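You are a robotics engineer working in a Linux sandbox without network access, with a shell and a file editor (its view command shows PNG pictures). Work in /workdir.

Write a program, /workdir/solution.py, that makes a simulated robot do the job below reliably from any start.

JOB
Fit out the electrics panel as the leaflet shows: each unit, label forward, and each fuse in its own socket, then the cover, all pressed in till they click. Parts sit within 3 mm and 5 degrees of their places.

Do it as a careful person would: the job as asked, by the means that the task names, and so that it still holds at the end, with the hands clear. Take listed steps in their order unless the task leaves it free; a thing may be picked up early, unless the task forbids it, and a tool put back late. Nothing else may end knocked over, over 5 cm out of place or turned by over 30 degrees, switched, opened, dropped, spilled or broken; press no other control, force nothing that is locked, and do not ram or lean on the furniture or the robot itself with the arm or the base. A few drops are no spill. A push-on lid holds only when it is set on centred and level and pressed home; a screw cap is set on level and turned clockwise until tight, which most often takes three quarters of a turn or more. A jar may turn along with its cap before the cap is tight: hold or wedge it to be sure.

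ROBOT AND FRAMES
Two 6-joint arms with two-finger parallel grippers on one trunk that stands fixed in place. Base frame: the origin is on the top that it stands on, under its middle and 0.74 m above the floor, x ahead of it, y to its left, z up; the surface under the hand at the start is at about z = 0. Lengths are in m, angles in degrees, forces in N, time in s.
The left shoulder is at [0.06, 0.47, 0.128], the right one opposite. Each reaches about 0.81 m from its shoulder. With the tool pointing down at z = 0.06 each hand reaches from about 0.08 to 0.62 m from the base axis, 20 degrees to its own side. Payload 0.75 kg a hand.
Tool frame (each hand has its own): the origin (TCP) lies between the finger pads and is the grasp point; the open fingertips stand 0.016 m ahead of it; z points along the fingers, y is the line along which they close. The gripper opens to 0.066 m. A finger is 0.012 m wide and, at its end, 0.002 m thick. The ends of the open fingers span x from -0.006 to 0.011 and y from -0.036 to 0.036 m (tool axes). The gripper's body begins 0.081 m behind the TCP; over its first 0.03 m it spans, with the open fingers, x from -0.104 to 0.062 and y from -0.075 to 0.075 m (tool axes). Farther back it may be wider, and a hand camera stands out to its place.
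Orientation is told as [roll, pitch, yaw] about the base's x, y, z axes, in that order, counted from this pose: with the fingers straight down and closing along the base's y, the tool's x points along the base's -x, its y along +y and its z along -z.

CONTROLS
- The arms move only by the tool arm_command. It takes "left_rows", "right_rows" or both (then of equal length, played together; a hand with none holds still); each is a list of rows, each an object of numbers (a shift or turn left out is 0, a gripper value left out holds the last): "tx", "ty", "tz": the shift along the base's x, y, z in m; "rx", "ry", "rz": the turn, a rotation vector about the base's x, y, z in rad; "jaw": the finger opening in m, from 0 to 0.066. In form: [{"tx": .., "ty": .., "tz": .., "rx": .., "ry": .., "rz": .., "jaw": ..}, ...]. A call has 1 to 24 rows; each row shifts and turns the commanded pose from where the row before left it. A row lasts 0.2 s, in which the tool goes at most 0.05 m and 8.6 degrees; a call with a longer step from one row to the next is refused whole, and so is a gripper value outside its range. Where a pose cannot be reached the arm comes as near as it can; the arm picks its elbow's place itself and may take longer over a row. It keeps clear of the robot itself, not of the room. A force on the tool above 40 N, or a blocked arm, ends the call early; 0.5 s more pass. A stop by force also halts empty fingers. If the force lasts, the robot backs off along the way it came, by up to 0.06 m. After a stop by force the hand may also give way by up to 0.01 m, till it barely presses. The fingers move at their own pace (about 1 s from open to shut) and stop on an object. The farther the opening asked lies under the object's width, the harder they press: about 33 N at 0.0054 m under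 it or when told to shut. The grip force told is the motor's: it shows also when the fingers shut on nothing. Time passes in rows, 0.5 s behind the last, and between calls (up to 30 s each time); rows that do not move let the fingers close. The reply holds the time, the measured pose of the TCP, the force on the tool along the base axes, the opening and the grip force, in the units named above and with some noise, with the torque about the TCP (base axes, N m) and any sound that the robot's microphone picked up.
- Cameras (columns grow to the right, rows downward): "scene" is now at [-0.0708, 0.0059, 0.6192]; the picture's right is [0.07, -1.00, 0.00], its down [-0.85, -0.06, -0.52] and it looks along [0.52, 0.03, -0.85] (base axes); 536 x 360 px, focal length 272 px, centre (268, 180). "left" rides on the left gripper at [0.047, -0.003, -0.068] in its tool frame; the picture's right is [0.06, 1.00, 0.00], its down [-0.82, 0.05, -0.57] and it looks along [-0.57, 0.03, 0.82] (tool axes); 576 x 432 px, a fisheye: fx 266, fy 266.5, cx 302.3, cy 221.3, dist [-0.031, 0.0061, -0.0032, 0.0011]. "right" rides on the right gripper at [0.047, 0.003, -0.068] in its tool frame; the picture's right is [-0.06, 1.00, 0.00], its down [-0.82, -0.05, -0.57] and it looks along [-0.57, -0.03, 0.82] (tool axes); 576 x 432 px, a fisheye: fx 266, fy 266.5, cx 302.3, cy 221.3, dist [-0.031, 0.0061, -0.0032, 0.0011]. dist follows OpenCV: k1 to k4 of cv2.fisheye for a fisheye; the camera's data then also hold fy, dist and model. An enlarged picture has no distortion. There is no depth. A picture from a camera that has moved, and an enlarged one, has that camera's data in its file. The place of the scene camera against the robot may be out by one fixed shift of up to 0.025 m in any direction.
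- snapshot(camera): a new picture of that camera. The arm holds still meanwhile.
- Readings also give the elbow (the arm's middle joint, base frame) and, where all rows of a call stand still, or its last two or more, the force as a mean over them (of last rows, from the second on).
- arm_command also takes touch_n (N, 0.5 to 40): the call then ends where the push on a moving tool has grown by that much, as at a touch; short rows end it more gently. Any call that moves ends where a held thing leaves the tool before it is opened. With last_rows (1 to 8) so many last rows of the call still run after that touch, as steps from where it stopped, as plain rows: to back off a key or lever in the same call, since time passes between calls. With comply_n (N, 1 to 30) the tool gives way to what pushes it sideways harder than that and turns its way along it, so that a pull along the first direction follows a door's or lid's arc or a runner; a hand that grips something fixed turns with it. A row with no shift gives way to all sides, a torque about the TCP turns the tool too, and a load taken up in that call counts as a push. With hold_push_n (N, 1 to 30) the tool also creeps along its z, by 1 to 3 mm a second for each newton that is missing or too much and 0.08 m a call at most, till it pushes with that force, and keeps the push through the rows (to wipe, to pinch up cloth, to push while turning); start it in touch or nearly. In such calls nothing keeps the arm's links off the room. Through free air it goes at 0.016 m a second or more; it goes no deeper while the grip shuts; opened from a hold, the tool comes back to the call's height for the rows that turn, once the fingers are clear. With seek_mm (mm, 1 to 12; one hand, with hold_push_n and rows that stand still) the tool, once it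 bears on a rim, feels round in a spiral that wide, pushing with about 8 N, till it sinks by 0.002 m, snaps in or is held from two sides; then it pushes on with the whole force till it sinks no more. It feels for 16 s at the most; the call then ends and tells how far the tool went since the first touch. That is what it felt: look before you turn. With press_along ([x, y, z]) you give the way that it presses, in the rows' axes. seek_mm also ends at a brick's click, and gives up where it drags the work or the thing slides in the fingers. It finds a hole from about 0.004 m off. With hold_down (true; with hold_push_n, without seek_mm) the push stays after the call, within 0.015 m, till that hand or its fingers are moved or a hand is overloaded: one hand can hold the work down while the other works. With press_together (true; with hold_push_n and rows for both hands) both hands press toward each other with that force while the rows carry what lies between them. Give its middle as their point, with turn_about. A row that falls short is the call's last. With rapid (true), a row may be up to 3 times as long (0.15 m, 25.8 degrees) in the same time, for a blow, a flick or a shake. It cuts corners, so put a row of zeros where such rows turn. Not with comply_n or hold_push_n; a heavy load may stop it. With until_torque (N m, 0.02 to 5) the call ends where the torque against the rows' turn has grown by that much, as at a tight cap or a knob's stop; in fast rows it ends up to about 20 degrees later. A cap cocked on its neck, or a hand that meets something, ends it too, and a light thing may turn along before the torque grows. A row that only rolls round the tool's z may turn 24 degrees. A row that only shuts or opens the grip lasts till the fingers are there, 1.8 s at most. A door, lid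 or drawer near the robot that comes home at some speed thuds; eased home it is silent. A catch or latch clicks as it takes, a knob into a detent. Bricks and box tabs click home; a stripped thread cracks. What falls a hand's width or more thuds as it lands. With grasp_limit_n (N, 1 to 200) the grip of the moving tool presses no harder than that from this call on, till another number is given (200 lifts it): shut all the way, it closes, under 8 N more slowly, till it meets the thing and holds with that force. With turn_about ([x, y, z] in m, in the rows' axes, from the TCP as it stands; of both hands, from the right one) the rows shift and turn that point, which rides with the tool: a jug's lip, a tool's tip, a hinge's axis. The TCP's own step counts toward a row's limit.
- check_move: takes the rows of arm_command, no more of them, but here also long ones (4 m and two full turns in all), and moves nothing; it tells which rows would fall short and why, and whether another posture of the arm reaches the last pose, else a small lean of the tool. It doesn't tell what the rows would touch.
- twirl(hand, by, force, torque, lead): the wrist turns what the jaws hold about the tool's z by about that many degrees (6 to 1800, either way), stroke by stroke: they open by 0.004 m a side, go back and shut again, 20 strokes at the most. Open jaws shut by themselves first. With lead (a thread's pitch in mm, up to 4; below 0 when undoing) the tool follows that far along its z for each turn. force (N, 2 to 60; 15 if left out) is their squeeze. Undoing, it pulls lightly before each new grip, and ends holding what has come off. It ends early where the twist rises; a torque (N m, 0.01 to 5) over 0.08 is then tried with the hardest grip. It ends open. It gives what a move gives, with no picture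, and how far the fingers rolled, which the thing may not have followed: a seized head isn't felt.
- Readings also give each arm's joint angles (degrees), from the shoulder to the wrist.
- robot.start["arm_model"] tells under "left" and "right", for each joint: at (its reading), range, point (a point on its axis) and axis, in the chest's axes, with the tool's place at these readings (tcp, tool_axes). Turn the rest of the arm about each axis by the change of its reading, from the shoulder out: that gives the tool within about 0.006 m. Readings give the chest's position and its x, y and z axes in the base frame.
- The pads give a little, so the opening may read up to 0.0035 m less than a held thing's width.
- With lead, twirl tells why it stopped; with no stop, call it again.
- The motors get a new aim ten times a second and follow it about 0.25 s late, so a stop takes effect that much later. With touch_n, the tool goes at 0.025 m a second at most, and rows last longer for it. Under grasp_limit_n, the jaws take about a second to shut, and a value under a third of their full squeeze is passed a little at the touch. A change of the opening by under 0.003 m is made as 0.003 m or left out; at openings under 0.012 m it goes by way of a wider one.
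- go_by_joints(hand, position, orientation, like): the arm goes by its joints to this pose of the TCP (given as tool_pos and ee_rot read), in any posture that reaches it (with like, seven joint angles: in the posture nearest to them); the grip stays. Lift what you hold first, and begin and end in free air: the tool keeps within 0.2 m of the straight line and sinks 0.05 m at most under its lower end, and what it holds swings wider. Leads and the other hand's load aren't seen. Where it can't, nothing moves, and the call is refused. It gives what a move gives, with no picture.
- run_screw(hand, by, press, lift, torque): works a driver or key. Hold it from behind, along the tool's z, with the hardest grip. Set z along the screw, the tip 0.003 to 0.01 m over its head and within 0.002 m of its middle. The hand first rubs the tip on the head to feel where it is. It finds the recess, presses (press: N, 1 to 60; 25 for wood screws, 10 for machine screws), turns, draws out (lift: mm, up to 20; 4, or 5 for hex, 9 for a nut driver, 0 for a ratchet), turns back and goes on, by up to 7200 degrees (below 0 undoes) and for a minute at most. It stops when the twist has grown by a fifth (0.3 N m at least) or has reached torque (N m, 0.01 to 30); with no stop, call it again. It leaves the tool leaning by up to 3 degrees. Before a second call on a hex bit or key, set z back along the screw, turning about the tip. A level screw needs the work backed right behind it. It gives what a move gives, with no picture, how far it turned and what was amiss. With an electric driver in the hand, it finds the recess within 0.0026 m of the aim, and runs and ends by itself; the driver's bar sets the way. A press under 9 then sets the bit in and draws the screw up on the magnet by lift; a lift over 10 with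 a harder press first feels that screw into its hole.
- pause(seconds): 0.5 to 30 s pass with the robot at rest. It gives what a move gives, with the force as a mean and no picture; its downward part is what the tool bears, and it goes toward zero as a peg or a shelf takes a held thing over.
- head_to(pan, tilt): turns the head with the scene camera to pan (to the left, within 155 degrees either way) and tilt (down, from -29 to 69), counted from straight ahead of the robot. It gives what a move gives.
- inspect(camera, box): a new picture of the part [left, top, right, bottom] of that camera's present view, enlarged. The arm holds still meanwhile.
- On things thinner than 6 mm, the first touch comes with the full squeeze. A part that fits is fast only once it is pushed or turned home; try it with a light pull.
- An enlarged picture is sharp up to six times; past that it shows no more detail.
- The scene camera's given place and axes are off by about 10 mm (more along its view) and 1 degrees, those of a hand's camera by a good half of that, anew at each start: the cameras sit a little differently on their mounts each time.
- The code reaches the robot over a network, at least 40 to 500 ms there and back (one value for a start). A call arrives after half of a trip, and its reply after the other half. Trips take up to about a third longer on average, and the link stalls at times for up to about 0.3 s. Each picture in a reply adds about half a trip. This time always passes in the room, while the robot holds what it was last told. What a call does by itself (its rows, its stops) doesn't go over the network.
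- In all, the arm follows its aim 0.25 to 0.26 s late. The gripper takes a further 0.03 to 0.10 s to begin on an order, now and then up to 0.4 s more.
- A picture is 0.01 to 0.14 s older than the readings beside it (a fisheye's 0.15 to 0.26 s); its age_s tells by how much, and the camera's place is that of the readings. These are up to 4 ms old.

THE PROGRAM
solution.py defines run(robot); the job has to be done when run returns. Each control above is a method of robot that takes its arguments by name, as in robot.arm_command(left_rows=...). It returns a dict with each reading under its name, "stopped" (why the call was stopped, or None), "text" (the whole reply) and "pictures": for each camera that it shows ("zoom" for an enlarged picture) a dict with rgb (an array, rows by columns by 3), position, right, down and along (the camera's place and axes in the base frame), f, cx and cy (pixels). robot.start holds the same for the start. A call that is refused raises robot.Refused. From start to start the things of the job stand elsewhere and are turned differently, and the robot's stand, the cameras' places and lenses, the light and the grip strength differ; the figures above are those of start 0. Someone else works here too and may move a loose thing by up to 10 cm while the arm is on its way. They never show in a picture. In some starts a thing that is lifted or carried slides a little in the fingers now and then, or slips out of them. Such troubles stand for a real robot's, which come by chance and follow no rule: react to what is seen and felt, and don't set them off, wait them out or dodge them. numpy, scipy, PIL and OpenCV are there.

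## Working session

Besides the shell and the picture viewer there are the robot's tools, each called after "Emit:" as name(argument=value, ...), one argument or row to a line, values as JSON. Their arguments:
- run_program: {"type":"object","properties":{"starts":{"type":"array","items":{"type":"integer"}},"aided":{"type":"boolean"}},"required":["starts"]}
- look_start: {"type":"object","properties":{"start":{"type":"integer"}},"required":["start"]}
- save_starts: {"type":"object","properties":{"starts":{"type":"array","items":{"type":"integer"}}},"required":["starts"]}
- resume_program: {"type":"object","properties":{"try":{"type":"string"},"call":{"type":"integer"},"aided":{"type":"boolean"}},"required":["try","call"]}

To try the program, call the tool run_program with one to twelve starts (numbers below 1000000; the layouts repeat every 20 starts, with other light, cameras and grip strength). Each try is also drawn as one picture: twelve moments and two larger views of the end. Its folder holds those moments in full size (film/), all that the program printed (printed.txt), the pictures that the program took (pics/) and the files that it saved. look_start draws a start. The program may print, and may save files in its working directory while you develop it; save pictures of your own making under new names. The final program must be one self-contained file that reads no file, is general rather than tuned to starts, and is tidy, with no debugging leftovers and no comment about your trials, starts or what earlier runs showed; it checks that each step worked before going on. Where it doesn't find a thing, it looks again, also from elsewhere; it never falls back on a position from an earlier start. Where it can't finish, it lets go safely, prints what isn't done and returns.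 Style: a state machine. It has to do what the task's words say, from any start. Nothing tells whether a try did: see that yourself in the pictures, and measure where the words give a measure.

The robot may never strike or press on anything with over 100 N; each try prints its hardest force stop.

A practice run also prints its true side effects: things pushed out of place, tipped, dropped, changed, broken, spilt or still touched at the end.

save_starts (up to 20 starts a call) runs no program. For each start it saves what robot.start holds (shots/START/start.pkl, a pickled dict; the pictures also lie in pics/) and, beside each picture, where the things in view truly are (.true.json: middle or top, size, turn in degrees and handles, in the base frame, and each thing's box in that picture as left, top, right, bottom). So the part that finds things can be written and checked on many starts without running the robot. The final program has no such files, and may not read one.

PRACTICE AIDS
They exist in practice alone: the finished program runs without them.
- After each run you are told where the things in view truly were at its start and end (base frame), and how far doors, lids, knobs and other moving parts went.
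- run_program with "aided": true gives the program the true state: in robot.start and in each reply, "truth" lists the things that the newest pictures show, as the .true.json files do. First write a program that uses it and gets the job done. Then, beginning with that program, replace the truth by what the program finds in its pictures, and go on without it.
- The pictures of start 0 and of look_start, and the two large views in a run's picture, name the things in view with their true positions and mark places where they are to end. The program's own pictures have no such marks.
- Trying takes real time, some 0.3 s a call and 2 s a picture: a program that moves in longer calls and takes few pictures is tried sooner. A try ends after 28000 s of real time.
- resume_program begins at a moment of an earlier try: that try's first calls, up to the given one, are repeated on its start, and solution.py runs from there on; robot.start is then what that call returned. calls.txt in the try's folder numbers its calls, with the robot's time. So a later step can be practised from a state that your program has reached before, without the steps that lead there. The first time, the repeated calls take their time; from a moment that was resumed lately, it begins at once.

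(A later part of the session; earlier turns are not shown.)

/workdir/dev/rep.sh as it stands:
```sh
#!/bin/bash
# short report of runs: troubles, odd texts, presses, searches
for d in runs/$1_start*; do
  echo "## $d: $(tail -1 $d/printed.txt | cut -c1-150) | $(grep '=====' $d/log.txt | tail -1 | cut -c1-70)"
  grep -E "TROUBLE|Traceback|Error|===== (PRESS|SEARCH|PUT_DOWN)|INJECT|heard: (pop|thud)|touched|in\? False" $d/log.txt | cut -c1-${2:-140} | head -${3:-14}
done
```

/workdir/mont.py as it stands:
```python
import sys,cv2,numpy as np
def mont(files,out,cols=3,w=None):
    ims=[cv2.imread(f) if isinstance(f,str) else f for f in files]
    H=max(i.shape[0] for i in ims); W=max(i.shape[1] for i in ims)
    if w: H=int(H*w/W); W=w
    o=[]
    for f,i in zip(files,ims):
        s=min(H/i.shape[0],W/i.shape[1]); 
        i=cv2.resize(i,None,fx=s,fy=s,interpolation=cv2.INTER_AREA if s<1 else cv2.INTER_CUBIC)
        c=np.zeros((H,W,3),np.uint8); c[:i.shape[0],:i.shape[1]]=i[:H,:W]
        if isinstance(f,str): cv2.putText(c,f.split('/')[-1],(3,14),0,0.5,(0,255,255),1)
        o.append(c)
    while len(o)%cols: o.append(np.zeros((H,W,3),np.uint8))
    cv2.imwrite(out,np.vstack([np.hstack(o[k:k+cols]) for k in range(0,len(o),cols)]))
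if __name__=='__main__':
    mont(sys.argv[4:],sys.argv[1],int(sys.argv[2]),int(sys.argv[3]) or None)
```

```bash
cd /workdir; cat src/f_robot.py; bash dev/rep.sh 029 130 16
```

```text
# ---------------------------------------------------------------- the arms and cameras

OPEN = 0.066
# How far (degrees) a command has to lead each joint: for each N m of load, and to overcome its friction.
GIVE = np.array([0.3, 0.22, 0.11, 0.55, 0.4, 0.6])
FRICTION = np.array([0.17, 0.6, 0.2, 0.19, 0.27, 0.21])
FRICTION_BY_LOAD = np.array([0, 0.09, 0.09, 0.1, 0, 0])
MASSES = ((1, (0.02, 0, 0.2), 0.8), (2, (0, 0, 0.1), 0.32), (3, (0, 0, 0.05), 0.41), (4, (0, 0, 0.05), 0.12),
          (5, (-0.012, 0, 0), 0.6))
WIDE_BOX, FINGER_BOX = (122, 0, 482, 360), (152, 20, 452, 320)


class Trouble(Exception):
    """A step did not go as it should."""


class Arm:
    """One arm with its camera. Postures are joint angles as read; poses are true ones, in the world."""

    def __init__(self, rig, side):
        self.rig, self.side, self.chain = rig, side, Chain(side)
        self.lens = rig.robot.start["pictures"][side]
        self.told_mount = inv(read_pose(rig.robot.start, side)) @ View(self.lens).told
        self.mount, self.offsets = self.told_mount, np.zeros(6)
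        self.mount_prior = (self.told_mount, weights((3, 3, 7), 0.6))
        self.read(rig.robot.start)
        self.aim, self.aim_known, self.lead = self.chain.tool(self.q), False, 0
        self.part, self.held, self.engaged = None, None, False
        self.rest = self.chain.solve(hand_pose((0.2, -0.42 * self.chain.sign, 0.24), 20 * self.chain.sign))

    def read(self, reply):
        self.q = self.chain.solve(read_pose(reply, self.side))
        self.opening = reply[self.side + "_gripper_width"]
        self.force = np.array(reply[self.side + "_contact_force"])

    def tool(self, q=None):
        return self.rig.base @ self.chain.tool((self.q if q is None else q) + self.offsets)

    def posture(self, T):
        return self.chain.solve(inv(self.rig.base) @ T) - self.offsets

    def bodies(self, q=None, opening=None):
        """The fingers, the palm and the links."""
        q = self.q if q is None else q
        frames, T = self.chain.frames(q + self.offsets), self.tool(q)
        return ([(fingers(self.opening if opening is None else opening), T), (PALM, T)]
                + [(shape, self.rig.base @ frames[k]) for k, shape in LINKS.items()])

    def cargo(self, q=None):
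        return [(self.part.shape, self.tool(q) @ self.held)] if self.part else []

    def leads(self, q):
        """How far the motors' aims must lead a posture to bear the arm's weight, and to overcome friction."""
        frames, load = self.chain.frames(q), np.zeros(6)
        for link, centre, mass in MASSES:
            for j in range(link + 1):
                lever = apply(frames[link], centre) - frames[j][:3, 3]
                load[j] += 9.81 * mass * self.chain.signs[j] * (frames[j][:2, JOINT_AXES[j]] @ (-lever[1], lever[0]))
        return -DEG * GIVE * load, DEG * (FRICTION + FRICTION_BY_LOAD * np.abs(load))

    def command_for(self, q, heading):
        """The pose to command so that the soft joints, moving in these directions, come to this posture."""
        weight, friction = self.leads(q)
        return self.chain.tool(q + weight + heading * friction)

    def send(self, aims, jaw=None, **options):
        """Commands these poses one after the other."""
        rows = []
        for aim in aims:
            step = np.r_[aim[:3, 3] - self.aim[:3, 3], rotvec(aim[:3, :3] @ self.aim[:3, :3].T)]
            count = int(max(np.linalg.norm(step[:3]) / 0.048, np.linalg.norm(step[3:]) / 0.145)) + 1
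            rows += [dict(zip(("tx", "ty", "tz", "rx", "ry", "rz"), (step / count).tolist())) for _ in range(count)]
            self.aim = aim
        if jaw is not None:
            rows[0]["jaw"] = float(np.clip(jaw, 0, OPEN))
        for k in range(0, len(rows), 24):
            stopped = self.rig.call("arm_command", **{self.side + "_rows": rows[k:k + 24]}, **options)["stopped"]
            if stopped:
                self.forget_aim()
                raise Trouble(f"the {self.side} arm was stopped: {stopped}")

    def follow(self, postures, pace=1.0, jaw=None):
        """Goes through postures, straight in joint space, and leaves the motors slack at the last."""
        aims, start = [], self.q
        for goal in postures:
            probe = self.chain.tool(np.linspace(start, goal, 7))
            speed = np.max([gap(a, b) for a, b in zip(probe, probe[1:])], 0) * 6 / (0.036, 7.5)
            heading = np.clip((goal - start) / (0.08 * DEG), -1, 1)
            aims += [self.command_for(q, heading) for q in np.linspace(start, goal, int(speed.max() / pace) + 2)[1:]]
            start = goal
        self.send(aims + [aims[-1]] * 3 + [self.command_for(start, 0)], jaw)
        miss = (self.q - start) * (0.4 if self.aim_known else 1.0)
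        self.aim, self.aim_known, self.lead = self.command_for(start + miss, 0), True, 0

    def line(self, T, stride=0.03):
        """Postures on the straight way to a pose."""
        start = self.tool()
        distance, turned = gap(start, T)
        way = untwist(inv(start) @ T)
        return [self.posture(start @ twist(way * k)) for k in np.linspace(0, 1, int(max(distance / stride, turned / 10)) + 2)[1:]]

    def creep(self, point, goal, within=0.0011, stride=0.007):
        """Brings a point of the tool straight to a goal, unless it is held back. Gives what is left of the way."""
        start = apply(self.tool(), point)
        count, way = int(np.linalg.norm(goal - start) / stride) + 1, unit(goal - start)
        change = self.posture(shift(*(goal - start) / count) @ self.tool()) - self.q
        lead = 0.8 * np.sign(change) * (np.abs(change) > 0.04 * DEG)
        first, self.lead = self.chain.solve(self.aim) + (lead - self.lead) * self.leads(self.q)[1], lead
        self.send([self.chain.tool(first + k * change) for k in (0.5, 1)])
        for k in range(1, count + 7):
            miss = start + (goal - start) * min(k / count, 1) - apply(self.tool(), point)
            strain = (self.aim - self.command_for(self.q, lead))[:3, 3]
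            note("   creep", k - count, miss / MM, strain / MM)
            miss -= way * min(miss @ way, 0) * (k >= count)
            if (k >= count and np.abs(miss).max() < within) or np.linalg.norm(strain) > 0.01:
                break
            self.send([shift(*((goal - start) / count * (k < count) + 0.75 * miss) @ self.rig.base[:3, :3]) @ self.aim])
        return np.linalg.norm(goal - apply(self.tool(), point) if k < count else miss)

    def push(self, point):
        """Pushes a point of the tool straight down, harder and harder, till something clicks."""
        self.relax()
        start, level, down = self.tool(), self.q, -self.rig.base[2, :3]
        for _ in range(14):
            note("   push", (self.tool() - start)[:3, 3] / MM, self.force, gap(self.tool(), start)[1])
            if self.rig.clicked or self.force[2] > 31:
                break
            lever = self.chain.tool(self.q)[:3, :3] @ point
            harder = 3.2 * DEG * GIVE * (np.r_[down, np.cross(lever, down)] @ self.chain.jacobian(self.q))
            deeper = self.posture(shift(z=(self.tool() - start)[2, 3]) @ start)
            self.send([self.chain.tool(self.chain.solve(self.aim) + deeper - level + harder)])
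            level = deeper
        self.relax()

    def seek(self):
        """Feels round for a hole below what the hand holds, and presses it in."""
        rows = self.side + "_rows"
        reply = self.rig.call("arm_command", **{rows: [{}] * 2}, hold_push_n=22, seek_mm=4, press_along=[0, 0, -1])
        note("   sought", self.force, [l[:200] for l in reply["text"].split("\n") if "went" in l])
        if not reply["stopped"]:
            # A stop at a touch takes off the push that a fruitless search leaves behind.
            self.rig.call("arm_command", **{rows: [{"tz": -0.002}] * 8}, touch_n=2)
            note("   touched", self.force)
        self.forget_aim()

    def wipe(self, way):
        """Moves the tool by a level way while it bears lightly on what lies below."""
        step = way @ self.rig.base[:3, :3]
        self.send([shift(*step * k) @ self.aim for k in np.linspace(0, 1, 12)], hold_push_n=3, press_along=[0, 0, -1])
        self.forget_aim()

    def forget_aim(self):
        self.aim, self.aim_known, self.lead = self.command_for(self.q, 0), False, 0

    def relax(self):
        """Gently takes all push off the motors."""
        way = untwist(inv(self.aim) @ self.command_for(self.q, 0))
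        self.send([self.aim @ twist(way * k) for k in (0.3, 0.6, 0.85, 1)])
        self.lead = 0

    def set_jaw(self, opening):
        """Opens or shuts the fingers and waits till they are there."""
        self.send([self.aim] * 3, opening)
        for _ in range(4):
            before = self.opening
            if abs(before - opening) < 0.001:
                break
            self.send([self.aim])
            if abs(self.opening - before) < 0.0003:
                break

    def enlarge(self, box_px):
        view = View(self.rig.call("inspect", camera=self.side, box=[float(b) for b in box_px])["pictures"]["zoom"])
        view.T, view.arm, view.q = self.tool() @ self.mount, self, self.q
        return view

    def look_at(self, point, radius):
        """An enlarged picture of what lies within a radius round a point."""
        c = apply(inv(self.tool() @ self.mount), point)
        off_axis = np.arctan2(np.hypot(*c[:2]), c[2])
        bent = off_axis * (1 + np.polyval(np.r_[self.lens["dist"][::-1], 0], off_axis ** 2))
        centre = np.array([self.lens["cx"], self.lens["cy"]]) + self.lens["f"] * bent * unit(c[:2])
        size = np.array(self.lens["rgb"].shape[1::-1])
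        half = np.clip(self.lens["f"] * np.arctan(radius / np.linalg.norm(c)), 48, 180)
        centre = np.clip(centre, half, size - half)
        return self.enlarge(np.r_[centre - half, centre + half])


class Rig:
    """The robot, with what has been learnt of where its arms and cameras truly are."""

    def __init__(self, robot):
        self.robot, self.base, self.clicked = robot, np.eye(4), False
        self.arms = [Arm(self, "left"), Arm(self, "right")]
        self.sightings, self.base_prior, self.scene, self.scene_pose = [], None, None, None

    def call(self, name, **arguments):
        reply = getattr(self.robot, name)(**arguments)
        note_reply(name, arguments, reply)
        if "left_tool_pos" in reply:
            for sound in re.findall(r"\b(snap|click|pop)", " ".join(re.findall(r"heard:.*", reply["text"]))):
                self.clicked = sound != "pop"
            for arm in self.arms:
                arm.read(reply)
        return reply

    def other(self, arm):
        return self.arms[1 - self.arms.index(arm)]

    def bodies(self):
        return [body for arm in self.arms for body in arm.bodies()]

    def scene_view(self, points):
        """An enlarged picture from the scene camera that holds these points."""
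        self.scene.T = self.scene_pose
        pixels = self.scene.project(np.asarray(points)) + 0.5
        half = np.clip(((pixels.max(0) - pixels.min(0)) / self.scene.size).max(), 1 / 6, 1) * self.scene.size / 2
        centre = np.clip((pixels.max(0) + pixels.min(0)) / 2, half, self.scene.size - half)
        view = View(self.call("inspect", camera="scene", box=np.r_[centre - half, centre + half].tolist())["pictures"]["zoom"])
        view.T = self.scene_pose
        return view

    def find_station(self, tilt):
        """Places the scene camera, and with it the base, against the station. True if that is sure."""
        self.call("head_to", pan=0, tilt=tilt)
        height, width = self.robot.start["pictures"]["scene"]["rgb"].shape[:2]
        view = self.scene = View(self.call("inspect", camera="scene", box=[0, 0, width, height])["pictures"]["zoom"])
        candidates, fits = [], []
        for x, yaw in itertools.product((0.22, 0.28, 0.34, 0.4), range(-15, 16, 3)):
            view.T = inv(shift(x) @ turn(EZ, yaw)) @ view.told
            outline = Outline(view, STATION, HERE, (), 3)
            candidates += [(score, inv(swing(view, outline.pixels.mean(0), offset)) @ view.T)
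                           for score, offset in best_shifts(slide(view, outline, 40, 2), 2, 1)]
        for _, view.T in sorted(candidates, key=lambda c: -c[0])[:6]:
            fits.append(place_camera([view], (), weights(30, 5), (8, 5, 3, 2)))
        self.scene_pose = max(fits, key=lambda fit: fit.score).T
        fit = place_camera([self.scene_view(area(-0.15, 0.15, -0.31, 0.31))], (), weights(20, 3), (8, 4, 2))
        self.scene_pose = view.T = fit.T
        B = fit.T @ inv(view.told)
        middle = on_table(view.told[:3, 3], inv(B)[:3, 3])
        self.base = self.base_prior = spin(2, np.arctan2(B[1, 0] - B[0, 1], B[0, 0] + B[1, 1])) @ shift(*-middle)
        note("station", fit.score, tw(inv(self.base)))
        return fit.score > 0.55

    def measure_mount(self, arm):
        """Finds how a hand's camera sits on its mount from the look of the fingers at two openings."""
        backdrop = [(Shape([box(-2000, 2000, -2000, 2000, 300, 310, GREY, 0)]), HERE)]
        shots = []
        for opening in (0.03, OPEN):
            arm.set_jaw(opening)
            view = arm.enlarge(FINGER_BOX)
            view.T = arm.told_mount
            shots.append((view, fingers(arm.opening)))
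        A = adjoint(inv(arm.told_mount))
        vague = A.T @ weights((4, 4, 9), 0.6) @ A
        candidates = []
        for depth in np.arange(-18, 19, 6) * MM:
            start = shift(*depth * view.T[:3, 2])
            outline = Outline(view, shots[1][1], start, backdrop, 4)
            for _, offset in best_shifts(slide(view, outline, 44, 2), 2, 3):
                rays = view.rays([outline.pixels.mean(0), outline.pixels.mean(0) + offset])
                wide = fit_pose([view], shots[1][1], shift(*(rays[1] - rays[0]) * 0.085) @ start, backdrop, (HERE, vague), (14, 8, 4, 2))
                narrow = fit_pose([shots[0][0]], shots[0][1], wide.T, backdrop, (wide.T, vague + wide.info), (4, 2))
                candidates.append((wide.score + narrow.score, narrow.T, vague + wide.info + narrow.info))
        score, T, info = max(candidates, key=lambda c: c[0])
        note("fingers", arm.side, score, tw(T))
        arm.mount = inv(T) @ arm.told_mount
        A = adjoint(arm.mount)
        arm.mount_prior = (arm.mount, A.T @ np.linalg.inv(np.linalg.inv(info) + np.linalg.inv(weights(0.15, 0.08))) @ A)

    def sight(self, view, others):
        """Places a hand's view against the station and, if that is sure, calibrates the arms anew with it."""
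        fit = locate(view, others)
        note("sight", view.arm.side, fit.score, fit.count, tw(inv(view.T) @ fit.T))
        if fit.score < 0.52 or fit.count < 100:
            return False
        info = np.linalg.inv(np.linalg.inv(fit.info + weights(100, 50)) + np.linalg.inv(weights(0.3, 0.08)))
        self.sightings.append((view.arm, view.q, fit.T, np.linalg.cholesky(info).T))
        self.calibrate()
        return True

    def calibrate(self):
        """Finds the joint offsets, camera mounts and place of the base that agree best with all sightings."""
        scale = np.array([MM] * 3 + [DEG] * 3)

        def adopt(x):
            self.base = self.base_prior @ twist(x[24:] * scale)
            for arm, y in zip(self.arms, x[:24].reshape(2, 12)):
                arm.offsets, arm.mount = y[:6] * DEG, arm.mount_prior[0] @ twist(y[6:] * scale)

        def errors(x):
            adopt(x)
            rows = [root @ untwist(inv(T) @ arm.tool(q) @ arm.mount) for arm, q, T, root in self.sightings]
            rows = [row / (1 + row @ row / 30) ** 0.25 for row in rows]
            for arm, y in zip(self.arms, x[:24].reshape(2, 12)):
                rows += [y[:6] / (1, 1, 1, 3, 3, 3), np.linalg.cholesky(arm.mount_prior[1]).T @ (y[6:] * scale)]
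            return np.concatenate(rows + [x[24:] / (20, 20, 0.5, 0.05, 0.05, 1.5)])

        start = np.concatenate([np.r_[arm.offsets / DEG, untwist(inv(arm.mount_prior[0]) @ arm.mount) / scale] for arm in self.arms]
                               + [untwist(inv(self.base_prior) @ self.base) / scale])
        adopt(least_squares(errors, start, ftol=1e-4, max_nfev=12).x)
## runs/029_start0: Not done: ignition unit, voltage regulator, starter relay, flasher relay, red fuse, fuse cover | 384 ===== FINISH yellow fuse 1000.50 real 939
  0 INJECT {'red fuse': [0, 0.49858784354712166], 'blue fuse': [0, 0.5675514277285462], 'yellow fuse': [0, 0.46938609064150694]}
 53 INJECT drop red fuse [-78 -158 41]
 55 TROUBLE injected drop
113 TROUBLE something is in the way of the left hand
128 TROUBLE something is in the way of the right hand
142 TROUBLE something is in the way of the right hand
157 TROUBLE something is in the way of the left hand
178 INJECT drop blue fuse [-15 164 47]
180 TROUBLE injected drop
227 TROUBLE something is in the way of the left hand
242 TROUBLE something is in the way of the right hand
256 TROUBLE something is in the way of the right hand
271 TROUBLE something is in the way of the left hand
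282 TROUBLE the red fuse isn't where it was
298 TROUBLE something is in the way of the left hand
309 TROUBLE the red fuse isn't where it was
## runs/029_start10: Not done: ignition unit, voltage regulator, starter relay, flasher relay, fuse cover | 355 ===== FINISH yellow fuse 639.30 real 626
  0 INJECT {'red fuse': [1, 0.823286523906902], 'blue fuse': [0, 0.6696731404286985], 'yellow fuse': [0, 0.9757064235895463]}
 55 INJECT drop red fuse [-30 -30 85]
 57 TROUBLE injected drop
 91 TROUBLE the red fuse isn't where it was
108 TROUBLE something is in the way of the left hand
131 TROUBLE the fingers missed the red fuse
195 INJECT drop blue fuse [-16 164 50]
197 TROUBLE injected drop
250 INJECT drop yellow fuse [-80 -203 64]
252 TROUBLE injected drop
267 TROUBLE the yellow fuse isn't where it was
311 TROUBLE something is in the way of the left hand
## runs/029_start12: Not done: ignition unit, voltage regulator, starter relay, flasher relay, fuse cover | 675 ===== FINISH yellow fuse 1445.30 real 1335
  0 INJECT {'red fuse': [1, 0.703105062301536], 'blue fuse': [1, 0.5172557423264075], 'yellow fuse': [0, 0.5720589447923649]}
 55 INJECT drop red fuse [-35 -47 84]
 57 TROUBLE injected drop
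110 TROUBLE the fingers missed the red fuse
132 TROUBLE the fingers missed the red fuse
195 INJECT drop blue fuse [-0.71 50 85]
197 TROUBLE injected drop
220 TROUBLE something is in the way of the right hand
312    in? False [0.67 6.93 -5.46 3.27 -0.70 -0.82]
317 ===== PRESS blue fuse 693.00 real 663
340 ===== PRESS blue fuse 732.30 real 694
366 TROUBLE the blue fuse doesn't sit right
386 TROUBLE something is in the way of the right hand
490 TROUBLE something is in the way of the right hand
567    in? False [0.25 0.36 1.53 1.07 0.96 -0.04]
572 ===== PRESS blue fuse 1235.60 real 1173
## runs/029_start15: Not done: ignition unit, voltage regulator, starter relay, flasher relay, fuse cover | 263 ===== FINISH yellow fuse 469.00 real 487
  0 INJECT {'red fuse': [0, 0.97363874017889], 'blue fuse': [0, 0.8746881920759987], 'yellow fuse': [0, 0.6794403272077547]}
 53 INJECT drop red fuse [-80 -160 64]
 55 TROUBLE injected drop
108 INJECT drop blue fuse [-15 163 59]
110 TROUBLE injected drop
195 INJECT drop yellow fuse [-81 -207 51]
197 TROUBLE injected drop
## runs/029_start18: Not done: ignition unit, voltage regulator, starter relay, flasher relay, fuse cover | 555 ===== FINISH yellow fuse 1100.00 real 1090
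  0 INJECT {'red fuse': [1, 0.49015730102270005], 'blue fuse': [0, 0.9251538430641342], 'yellow fuse': [1, 0.5495194920595775]}
 55 INJECT drop red fuse [-45 -79 79]
 57 TROUBLE injected drop
223    touched [1.80 1.40 0.90]
237    in? False [9.58 -4.30 -1.67 0.98 0.60 -0.67]
242 ===== PRESS red fuse 502.40 real 518
266 ===== PRESS red fuse 539.70 real 543
290 TROUBLE the red fuse doesn't sit right
326 INJECT drop blue fuse [-16 166 63]
328 TROUBLE injected drop
457 INJECT drop yellow fuse [-43 -123 81]
459 TROUBLE injected drop
532    in? False [0.47 -0.39 3.28 -2.29 -1.07 -0.13]
537 ===== PRESS yellow fuse 1068.90 real 1066
## runs/029_start3: Not done: ignition unit, voltage regulator, starter relay, flasher relay, fuse cover | 283 ===== FINISH yellow fuse 500.70 real 528
  0 INJECT {'red fuse': [1, 0.9148487137282011], 'blue fuse': [0, 0.6830047640197328], 'yellow fuse': [0, 0.6620702711443454]}
 55 INJECT drop red fuse [-26 -20 86]
 57 TROUBLE injected drop
134 INJECT drop blue fuse [-14 164 51]
136 TROUBLE injected drop
224 INJECT drop yellow fuse [-80 -205 49]
226 TROUBLE injected drop
## runs/029_start6: Not done: ignition unit, voltage regulator, starter relay, flasher relay, fuse cover | 267 ===== FINISH yellow fuse 474.80 real 490
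  0 INJECT {'red fuse': [0, 0.5887833968815861], 'blue fuse': [0, 0.8323114959406988], 'yellow fuse': [0, 0.893009143567981]}
 53 INJECT drop red fuse [-79 -159 46]
 55 TROUBLE injected drop
113 INJECT drop blue fuse [-14 164 61]
115 TROUBLE injected drop
171 INJECT drop yellow fuse [-80 -204 60]
173 TROUBLE injected drop
243    in? False [1.29 -0.47 2.31 -3.23 -2.81 0.63]
249 ===== PRESS yellow fuse 447.80 real 470
```

```bash
cd /workdir; sed -n '/^ *55 /,/^ *160 /p' runs/029_start0/log.txt | grep -vE "^ *[0-9]+ +(call|reply)" | cut -c1-170 | head -90; ls runs/029_start0/dbg | grep jpg | head -40 | tr '\n' ' '
```

```text
 55 TROUBLE injected drop
 55 ===== RECOVER red fuse 140.80 real 144
 58 ===== FIND red fuse 147.30 real 148
 60 overview red fuse (0.46 0.17 0.18)
 61 zoom red fuse 1.51 [-78 -152 23]
 61    truth  red fuse est-true [2.33 -0.92 -4.20] tilt 115.1/116 yaw 32.2/82 true-seat [-58 -141 -28]
 61 overview blue fuse (1.10 0.07 1.09 0.07)
 61 overview yellow fuse (0.87 0.15 0.13 0.88)
 61 ===== PICK red fuse 151.30 real 171
 61 ===== DRAG red fuse 151.30 real 173
 63 look right 1.47 0.62 [-1.30 -1.54 2.12 -0.58 1.30 -0.27]
 63    truth  red fuse est-true [0.18 0.73 -0.53] tilt 116.5/116 yaw 31.0/82 true-seat [-58 -141 -28]
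 63 drag right [-83 -149 30] [-34 9.06 0.00]
 66    creep -1 [-0.29 -0.68 -2.92] [0.40 0.34 -1.72]
 67    creep 0 [-1.48 -0.96 -5.06] [-1.03 -0.36 -6.11]
 68    creep 1 [-4.58 -1.67 -4.21] [-5.16 -1.59 -9.13]
 69    dragged [-34 6.46 -7.74] [2.00 4.70 1.40]
 71 ===== RECOVER red fuse 184.10 real 197
 71 ===== FIND red fuse 184.10 real 197
 73 overview red fuse (0.96 0.45 0.17 0.16)
 74 zoom red fuse 1.32 [-83 -150 18]
 74    truth  red fuse est-true [-2.20 0.22 -8.37] tilt 69.6/112 yaw -130.2/90 true-seat [-58 -140 -29]
 74 overview blue fuse (1.10 0.07 1.09 0.10)
 74 overview yellow fuse (0.88 0.15 0.13 0.87)
 74 ===== PICK red fuse 188.10 real 207
 74 ===== DRAG red fuse 188.10 real 208
 76 look right 1.39 0.56 [0.82 -0.97 -3.34 1.83 1.65 -2.11]
 76    truth  red fuse est-true [-5.63 1.68 -3.13] tilt 67.2/112 yaw -133.5/90 true-seat [-58 -140 -29]
 76 drag right [-83 -149 28] [-34 9.06 0.00]
 79    creep -2 [-0.96 -0.33 -1.32] [-0.89 0.23 -0.90]
 80    creep -1 [-1.40 -0.82 -2.95] [-2.10 -0.47 -3.56]
 81    creep 0 [-2.51 -0.81 -6.08] [-4.15 -0.93 -8.92]
 82    creep 1 [-2.93 -1.56 -4.54] [-6.45 -2.13 -12]
 83    dragged [-36 7.44 -8.35] [1.40 2.30 2.60]
 85 ===== RECOVER red fuse 220.00 real 229
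 85 ===== FIND red fuse 220.00 real 229
 87 overview red fuse (0.80 0.20 0.17 0.17)
 88 zoom red fuse 1.46 [-77 -147 19]
 88    truth  red fuse est-true [2.57 -1.38 -4.23] tilt 101.3/102 yaw 63.8/88 true-seat [-57 -136 -32]
 88 overview blue fuse (1.10 0.07 1.09 0.07)
 88 overview yellow fuse (0.89 0.15 0.13 0.87)
 88 ===== PICK red fuse 224.10 real 239
 88 ===== DRAG red fuse 224.10 real 241
 90 look right 1.55 0.68 [0.48 -0.37 2.40 -1.74 0.11 0.26]
 90    truth  red fuse est-true [0.53 -0.22 -1.03] tilt 102.8/102 yaw 63.6/88 true-seat [-57 -136 -32]
 90 drag right [-82 -145 24] [-34 9.06 0.00]
 93    creep -2 [-1.20 1.10 -1.90] [-0.16 -0.08 -1.77]
 94    creep -1 [-0.18 1.36 -0.82] [-0.12 1.03 -2.12]
 95    creep 0 [-0.07 -1.81 -3.10] [-0.21 -0.98 -5.09]
 96    creep 1 [-0.29 -2.35 -2.59] [-0.48 -2.84 -6.93]
 97    creep 2 [-0.60 -3.28 -1.67] [-1.01 -5.41 -7.97]
 98    creep 3 [-0.75 -3.35 -1.56] [-1.58 -7.87 -9.12]
 99    dragged [-33 2.20 -7.29] [2.70 3.70 0.50]
101 ===== RECOVER red fuse 260.00 real 267
101 ===== FIND red fuse 260.00 real 267
103 overview red fuse (0.24 0.15 0.17 0.14)
104 zoom red fuse 1.60 [-96 -148 23]
104    truth  red fuse est-true [0.32 -0.14 -0.65] tilt 179.0/180 yaw 47.5/137 true-seat [-74 -138 -31]
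104 overview blue fuse (1.09 0.07 1.08 0.07)
104 overview yellow fuse (0.90 0.18 0.12 0.88)
104 ===== PICK red fuse 264.10 real 280
104 plan red fuse 7.64 793 1.25 -0.03 [2.29 0.01] ((left [0.00 0.71 0.71] [-1.00 -0.00 -0.00] [0.00 -5.86 8.50]) (right [0.00 0.00 -1.00] [0.00 -1.00 0.00] [0.00 0.00 15]
104 plan red fuse 7.64 792 1.25 -0.03 [2.29 0.01] ((right [0.00 -0.71 0.71] [1.00 0.00 0.00] [0.00 5.86 8.50]) (left [0.00 0.00 -1.00] [0.00 -1.00 0.00] [0.00 0.00 15]))
107 look left 1.64 0.81 [-0.34 0.51 -0.09 1.26 -0.10 0.28]
107    truth  red fuse est-true [0.30 -0.60 -0.50] tilt 179.7/180 yaw 47.2/137 true-seat [-74 -138 -31]
109 look left 1.58 0.79 [-0.05 -0.18 0.23 0.03 -0.01 -0.12]
109    truth  red fuse est-true [0.13 -0.52 -0.73] tilt 179.7/180 yaw 47.4/137 true-seat [-74 -138 -31]
111    creep -4 [2.23 -0.94 -0.16] [1.88 -0.45 -1.76]
112    creep -3 [0.86 1.23 -2.48] [2.14 0.97 -4.42]
113    creep -2 [0.41 1.78 -7.03] [2.32 2.39 -11]
113 TROUBLE something is in the way of the left hand
113 ===== RECOVER red fuse 295.50 real 306
116 ===== FIND red fuse 301.90 real 311
119 overview red fuse (0.93 0.18 0.16 0.14)
120 zoom red fuse 1.59 [-96 -148 23]
120    truth  red fuse est-true [0.58 -0.29 -1.18] tilt 179.3/180 yaw 47.6/137 true-seat [-74 -138 -31]
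120 overview blue fuse (1.10 0.07 1.09 0.07)
120 overview yellow fuse (0.87 0.17 0.12 0.88)
120 ===== PICK red fuse 310.70 real 323
120 plan red fuse 7.56 713 1.17 -0.03 [2.29 0.01] ((right [0.00 0.71 0.71] [-1.00 -0.00 -0.00] [0.00 -5.86 8.50]) (left [0.00 0.00 -1.00] [0.00 -1.00 0.00] [0.00 0.00 15]
120 plan red fuse 7.56 778 1.17 -0.03 [2.29 0.01] ((right [0.00 -0.71 0.71] [1.00 0.00 0.00] [0.00 5.86 8.50]) (left [0.00 0.00 -1.00] [0.00 -1.00 0.00] [0.00 0.00 15]))
122 look right 1.59 0.79 [-0.13 -1.21 0.42 0.98 -0.19 0.13]
122    truth  red fuse est-true [-0.54 0.52 -1.05] tilt 179.7/180 yaw 47.4/137 true-seat [-74 -138 -31]
124 look right 1.55 0.79 [-0.11 -0.03 -0.30 0.13 0.16 0.08]
124    truth  red fuse est-true [-0.63 0.49 -0.75] tilt 179.5/180 yaw 47.3/137 true-seat [-74 -138 -31]
126    creep -4 [1.17 -2.93 -3.37] [1.20 -3.12 -2.91]
127    creep -3 [-2.81 -0.29 -4.98] [-1.91 -2.71 -6.81]
128    creep -2 [-3.41 0.16 -8.03] [-4.59 -2.38 -13]
128 TROUBLE something is in the way of the right hand
128 ===== RECOVER red fuse 337.10 real 349
037_zoom.jpg 038_zoom.jpg 039_zoom.jpg 041_look.jpg 043_look.jpg 061_zoom.jpg 063_look.jpg 074_zoom.jpg 076_look.jpg 088_zoom.jpg 090_look.jpg 104_zoom.jpg 107_look.jpg 109_look.jpg 120_zoom.jpg 122_look.jpg 124_look.jpg 134_zoom.jpg 136_look.jpg 138_look.jpg 148_zoom.jpg 151_look.jpg 153_look.jpg 164_zoom.jpg 166_look.jpg 168_look.jpg 186_zoom.jpg 189_look.jpg 191_look.jpg 202_hold.jpg 204_hold.jpg 207_hold.jpg 211_scene.jpg 216_check.jpg 218_zoom.jpg 221_look.jpg 223_look.jpg 234_zoom.jpg 236_look.jpg 238_look.jpg 
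```

```bash
cd /workdir; d=runs/029_start0/dbg; python mont.py tmp/m.png 4 400 $d/061_zoom.jpg $d/063_look.jpg $d/104_zoom.jpg $d/107_look.jpg $d/109_look.jpg $d/124_look.jpg $d/138_look.jpg $d/153_look.jpg; cat src/c_models.py
```

```text
# ---------------------------------------------------------------- the things in the room (mm)

WOOD, BROWN, GREY, SLATE, NAVY = (185, 150, 105), (115, 75, 45), (130, 130, 132), (85, 85, 90), (65, 88, 120)
IVORY, BLACK, RUBBER, PAPER = (225, 220, 208), (45, 45, 47), (38, 38, 40), (215, 210, 205)
RED, BLUE, YELLOW, ORANGE = (210, 60, 55), (60, 110, 210), (230, 200, 50), (225, 120, 50)
BOARD_TOP, DECK_TOP, SOCKET_TOP = 14, 40, 53
HERE = np.eye(4)


def collar(x, y, half_x, half_y, wall, z0, z1, colour, chamfer=0.0, slot=0.0):
    """Four walls round a hole, the front one with a slot for a key."""
    profile = [(0, z0), (0, z1), (wall, z0), (wall - chamfer, z1), (wall, z1 - chamfer)]
    sides = [((1, 1), (1, -1)), ((1, 1), (-1, 1)), ((1, -1), (-1, -1))] + ([] if slot else [((-1, 1), (-1, -1))])
    walls = [[(x + i * (half_x - d), y + j * (half_y - d), z) for d, z in profile for i, j in side] for side in sides]
    if slot:
        walls += [[(x - half_x + d, y + j * v, z) for d, z in profile for v in (slot, half_y - d)] for j in (1, -1)]
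    return [Solid(corners, colour) for corners in walls]


def slab(x, y, half_x, half_y, z0, z1, colour, trust=1.0):
    return box(x - half_x, x + half_x, y - half_y, y + half_y, z0, z1, colour, trust)


def make_panel():
    solids = [prism(rounded(0, 0, 70, 112, 8), BOARD_TOP, 23.8, NAVY), prism(rounded(0, 0, 61, 104, 5), 23, DECK_TOP, SLATE, 0),
              box(60, 71, -35, 98, 22, 38, BLACK, 0), slab(-22, -36, 16.5, 42.5, DECK_TOP, 44.7, BLACK, 0.5),
              prism(rounded(-22, -36, 14, 40, 2, 2), DECK_TOP, 51.9, BLACK, 0.5)]
    for x, y, half_x, half_y in ((30, 62, 10.5, 18.5), (30, -14, 11.5, 14.5), (30, -74, 12.5, 12.5), (-26, 68, 9, 11.5)):
        solids += collar(x, y, half_x, half_y, 3.2, DECK_TOP, SOCKET_TOP, IVORY, 1.2, 2.4)
    for y, colour in ((-10, RED), (-36, BLUE), (-62, YELLOW)):
        solids += [slab(-22, y, 10.4, 3.7, 51, 51.95, IVORY), slab(-48, y, 5.5, 9, DECK_TOP - 1, DECK_TOP + 0.1, colour)]
    return Shape(solids)


TABLE = (Shape([box(-600, 500, -750, 750, -40, 0, GREY, 0)]), HERE)
BOARD = (Shape([slab(0, 0, 139.6, 299.7, 0, BOARD_TOP - 0.4, WOOD)]), HERE)
PANEL = (make_panel(), HERE)
NESTS = [(Shape(collar(*nest, 5.2, BOARD_TOP - 0.4, 26.7, BROWN)), HERE)
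         for nest in ((60, 180, 16.1, 16.8), (-15, 245, 15.1, 17.1), (60, -205, 20.8, 15.1), (-25, -255, 13.8, 13.6))]
HOLDERS = [(Shape(collar(x, y, 12.8, 6.1, 5.2, BOARD_TOP - 0.4, 25.9, BROWN)), HERE) for x, y in ((-80, -160), (-15, 165), (-80, -205))]
STANDS = [shift(*(holder.low + holder.high)[:2] / 2, 0.0195) for holder, _ in HOLDERS]
FIXTURES = [TABLE, BOARD, PANEL] + NESTS + HOLDERS
STATION = Shape([solid for shape, _ in FIXTURES for solid in shape.solids])
LEAFLET = Shape([Solid([(x + d, y, z) for x, z in ((0, 0), (135, 265)) for y in (-210, 210) for d in (0, 3)], PAPER)])
MAST = Solid([(x, y, z) for x, z in ((-100, 0), (22, 0), (22, 130), (-10, 340), (-100, 340)) for y in (-22, 22)], BLACK, 0)
TRUNK = [Shape([MAST, prism(rounded(0, 0, 50, 50, 50, 3), 0, 20, BLACK, 0)])] + [
    Shape([prism(rounded(60, y, 112, 112, 66, 1), 0, 20, BLACK, 0), prism(rounded(60, y, 72, 72, 72, 3), 0, 110, BLACK, 0)])
    for y in (-470, 470)]


def finger_solids(opening):
    solids = []
    for side in (1, -1):
        tip = [(x, y, 16) for x in (-1.5, 8.5) for y in (-0.1, 1.5)] + [(x, y, -35) for x in (-20.6, 18.2) for y in (5.1, 24.6)]
        root = [(x, y, z) for x0, x1, z in ((-22, 19, -32), (-29, 31, -48), (-26, 28, -62), (-25, 20, -81))
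                for x in (x0, x1) for y in (4.6 if z > -40 else 1.5, 25)]
        for corners, trust in ((tip, 1), (root, 0)):
            solids.append(Solid([(x, side * (y + opening / 2), z) for x, y, z in corners], RUBBER, trust))
    return solids


@functools.cache
def fingers_at(tenths):
    return Shape(finger_solids(tenths / 10))


def fingers(opening):
    """The two fingers in the tool frame at an opening in m."""
    return fingers_at(int(round(opening / MM * 10)))


PALM = Shape([box(-26, 26, -75, 75, -112, -81, RUBBER, 0), box(-35, 30, -38, 38, -150, -100, RUBBER, 0),
              box(20, 66, -16, 16, -95, -58, RUBBER, 0), box(-114, -58, -27, 27, -142, -92, RUBBER, 0),
              box(-75, -20, -18, 18, -148, -112, RUBBER, 0)])
# The upper arm, the two halves of the forearm and the wrist, each in the frame of the joint that it follows.
LINKS = {1: Shape([box(-25, 25, -32, 32, 130, 320, RUBBER, 0)]), 2: Shape([box(-25, 25, -32, 32, -25, 200, RUBBER, 0)]),
         3: Shape([box(-24, 24, -42, 42, 0, 118, RUBBER, 0)]), 4: Shape([box(-35, 35, -32, 32, -18, 65, RUBBER, 0)])}
```

View /workdir/tmp/m.png

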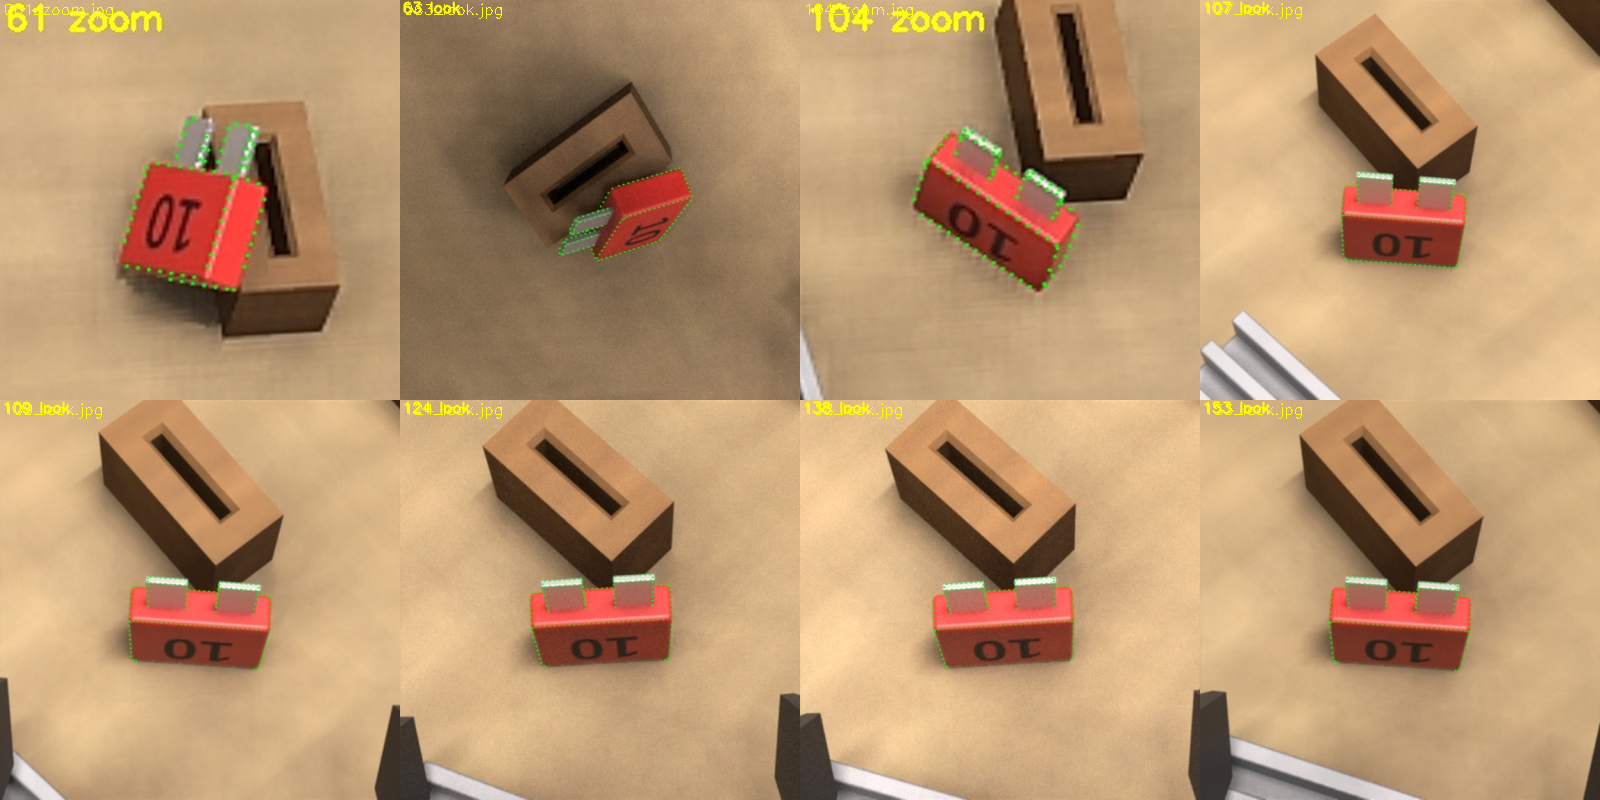

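```bash
cd /workdir; awk '$1>=286 && $1<=368' runs/029_start12/log.txt | grep -vE "   (push|creep)" | cut -c1-190 | head -60; echo; awk '$1>=205 && $1<=240' runs/029_start18/log.txt | cut -c1-190 | head -70
```

```text
286    slid? (0.73 0.77 0.05 -0.05 0.84 0.19)
286 hold right 0.27 0.84 328.00 18.00 [-1.20 -1.06 3.33 0.37 0.02 0.21]
286    truth  blue fuse est-true [0.09 4.24 -1.63] tilt 88.0/88 yaw -174.2/-179 true-seat [-87 36 127]
286 plan blue fuse -0.30 1 0.00 -0.30 [0.00] ((right [-0.00 0.00 -1.00] [-1.00 -0.00 0.00] [-1.10 -1.65 17]))
286 plan blue fuse -0.28 1 0.00 -0.28 [0.00] ((right [0.00 -0.00 -1.00] [1.00 0.00 0.00] [1.10 1.65 17]))
286 ===== INSERT blue fuse 634.90 real 600
289    slid? (0.97 1.12 0.16 0.08 0.33 0.41)
289 hold right 0.40 1.12 335.50 18.00 [-0.34 0.89 0.89 0.16 -0.00 0.12]
289    truth  blue fuse est-true [-0.09 -2.76 -3.78] tilt 0.1/1 yaw -0.2/90 true-seat [0.50 2.00 40]
290 seat 0.72 900.50 [-0.11 0.01 -0.37 0.10 0.10 -0.04]
290 align [0.45 -0.72 36 -0.21 -0.06 -0.13]
292    slid? (1.13 1.12 0.33 -0.08 0.09 0.52)
292 hold right 0.38 1.13 338.00 18.00 [0.34 0.14 -0.52 0.09 0.00 0.17]
292    truth  blue fuse est-true [-0.30 -1.93 -3.47] tilt 0.3/1 yaw -0.0/90 true-seat [1.50 4.00 21]
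293 seat 0.70 820.50 [-0.35 0.57 0.31 0.15 0.27 0.02]
293 align [1.44 1.58 17 0.06 -0.10 -0.05]
296    TEXT stopped in row 2 (right hand): it sank and bears again, or is held from two sides; the commanded pose is now the measured one
296    sought [-1.70 -3.40 2.20] (the right tool went since the first touch: [-0.0002, 0.0041, -0.0068])
312    in? False [0.67 6.93 -5.46 3.27 -0.70 -0.82]
313    truth  blue fuse est-true [0.71 1.93 -7.90] tilt 3.4/32 yaw -0.8/90 true-seat [-0.50 5.00 2.75]
315 ===== CHECK blue fuse 688.00 real 660
317 check blue fuse 0.12 61.00 [0.06 0.60 4.58 -2.69 0.14 -0.28]
317    truth  blue fuse est-true [0.58 -3.94 0.82] tilt 2.7/30 yaw -0.3/90 true-seat [-0.50 5.00 3.75]
317 ===== PRESS blue fuse 693.00 real 663
319 seat 0.71 1040.65 [0.11 0.35 0.50 -0.01 0.08 0.04]
336    pressed to [0.23 1.21 -8.17]
338 ===== CHECK blue fuse 727.20 real 690
340 check blue fuse 0.03 61.00 [0.02 0.40 0.67 -2.52 0.08 -0.26]
340    truth  blue fuse est-true [-1.46 -10 0.91] tilt 2.5/90 yaw -0.3/95 true-seat [1.50 11 -0.25]
340 ===== PRESS blue fuse 732.30 real 694
342 seat 0.71 1044.95 [0.41 0.78 0.25 0.02 0.07 0.03]
362    pressed to [-2.16 -2.22 -11]
364 ===== CHECK blue fuse 769.70 real 722
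366 check blue fuse 0.03 61.00 [0.02 0.36 0.67 -2.58 0.06 -0.16]
366    truth  blue fuse est-true [-1.47 -11 0.91] tilt 2.6/90 yaw -0.2/95 true-seat [1.50 12 -0.25]
366 TROUBLE the blue fuse doesn't sit right
366 ===== RECOVER blue fuse 774.80 real 726
366 ===== FIND blue fuse 774.80 real 726
367 overview blue fuse (0.07 0.07 0.07 0.07)
368 zoom blue fuse 0.16 [-15 170 22]
368    truth  blue fuse est-true [5.17 194 -33] tilt 179.9/90 yaw -179.8/95 true-seat [1.50 12 -0.25]

206 grasp right 4.10 5.00 [-0.98 -0.68 0.75 -0.59 -0.68 -0.48]
210 ===== INSPECT red fuse 447.10 real 460
211    slid? (0.41 0.43 0.26 0.64 0.22 0.61)
211 hold right 0.22 0.64 267.00 4.10 [-3.25 -0.89 0.78 -0.63 0.00 -1.11]
211    truth  red fuse est-true [-2.47 12 -7.04] tilt 59.3/121 yaw -144.8/140 true-seat [-85 -61 78]
211 plan red fuse 0.01 1 0.00 0.01 [0.00] ((right [-0.01 0.00 -1.00] [-0.01 -1.00 -0.00] [2.14 -0.88 15]))
211 plan red fuse 0.01 1 0.00 0.01 [0.00] ((right [0.01 -0.00 -1.00] [0.01 1.00 -0.00] [-2.14 0.88 15]))
211 ===== INSERT red fuse 447.10 real 462
213    slid? (0.61 0.61 0.30 0.29 0.50 0.53)
213 hold right 0.27 0.61 256.00 4.10 [0.25 -0.06 -0.04 -0.72 0.00 0.22]
213    truth  red fuse est-true [3.74 -0.70 -12] tilt 0.8/180 yaw -0.2/89 true-seat [-5.50 2.00 50]
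214 seat 0.75 874.15 [0.34 -0.11 0.23 -0.02 0.06 -0.05]
214 align [-2.12 1.52 38 0.81 -0.15 -0.18]
216    slid? (0.63 0.68 0.35 0.39 0.22 0.54)
216 hold right 0.28 0.68 260.00 4.10 [0.73 -0.00 -1.72 -0.60 0.00 -0.19]
216    truth  red fuse est-true [2.91 -0.68 -11] tilt 0.5/179 yaw 0.3/90 true-seat [-4.50 0.00 29]
217 seat 0.78 780.35 [0.55 -0.20 0.10 -0.08 0.13 -0.06]
217 align [-2.19 -0.41 18 0.57 -0.07 0.35]
218    creep -1 [-1.67 0.01 0.86] [-0.93 0.55 1.33]
219    creep 0 [-0.75 0.11 -1.68] [-1.30 0.64 -0.56]
220    creep 1 [-1.33 -0.77 -0.38] [-2.37 -0.09 -0.55]
221    creep 2 [-1.23 -0.57 0.32] [-3.28 -0.47 -0.13]
222    sought [-8.30 -13 9.10] (the right tool went since the first touch: [0.009, -0.0043, -0.0001])
223    TEXT stopped in row 1 (right hand): the force on the tool changed by as much as was asked; the commanded pose now lies on the row's line, as far along as t
223    touched [1.80 1.40 0.90]
224    push [0.00 0.00 0.00] [0.40 1.80 1.40] 0.00
225    push [-0.00 0.00 0.10] [-0.30 0.50 1.30] 0.00
226    push [-0.00 -0.10 -0.00] [2.90 6.40 9.70] 0.00
227    push [-0.00 -0.10 0.10] [0.90 3.50 7.60] 0.00
228    push [-0.10 -0.11 0.08] [0.40 1.00 9.90] 0.10
229    push [-0.10 -0.10 0.10] [1.80 4.00 15] 0.00
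230    push [-0.10 -0.10 0.11] [1.10 2.90 18] 0.10
231    push [-0.10 -0.10 0.11] [1.90 4.40 21] 0.10
232    push [-0.10 -0.10 0.11] [-2.10 -5.90 18] 0.10
233    push [-0.10 -0.10 0.11] [-3.60 -5.60 19] 0.10
234    push [-0.01 -0.08 0.12] [-3.20 -7.10 22] 0.22
235    push [-0.01 -0.08 0.12] [-2.70 -3.80 28] 0.22
236    push [-0.01 -0.08 0.12] [-0.80 -2.30 32] 0.22
237    in? False [9.58 -4.30 -1.67 0.98 0.60 -0.67]
238    truth  red fuse est-true [2.75 -0.67 -10] tilt 1.2/179 yaw -0.7/89 true-seat [7.50 -4.00 8.75]
240 ===== CHECK red fuse 497.60 real 515
```

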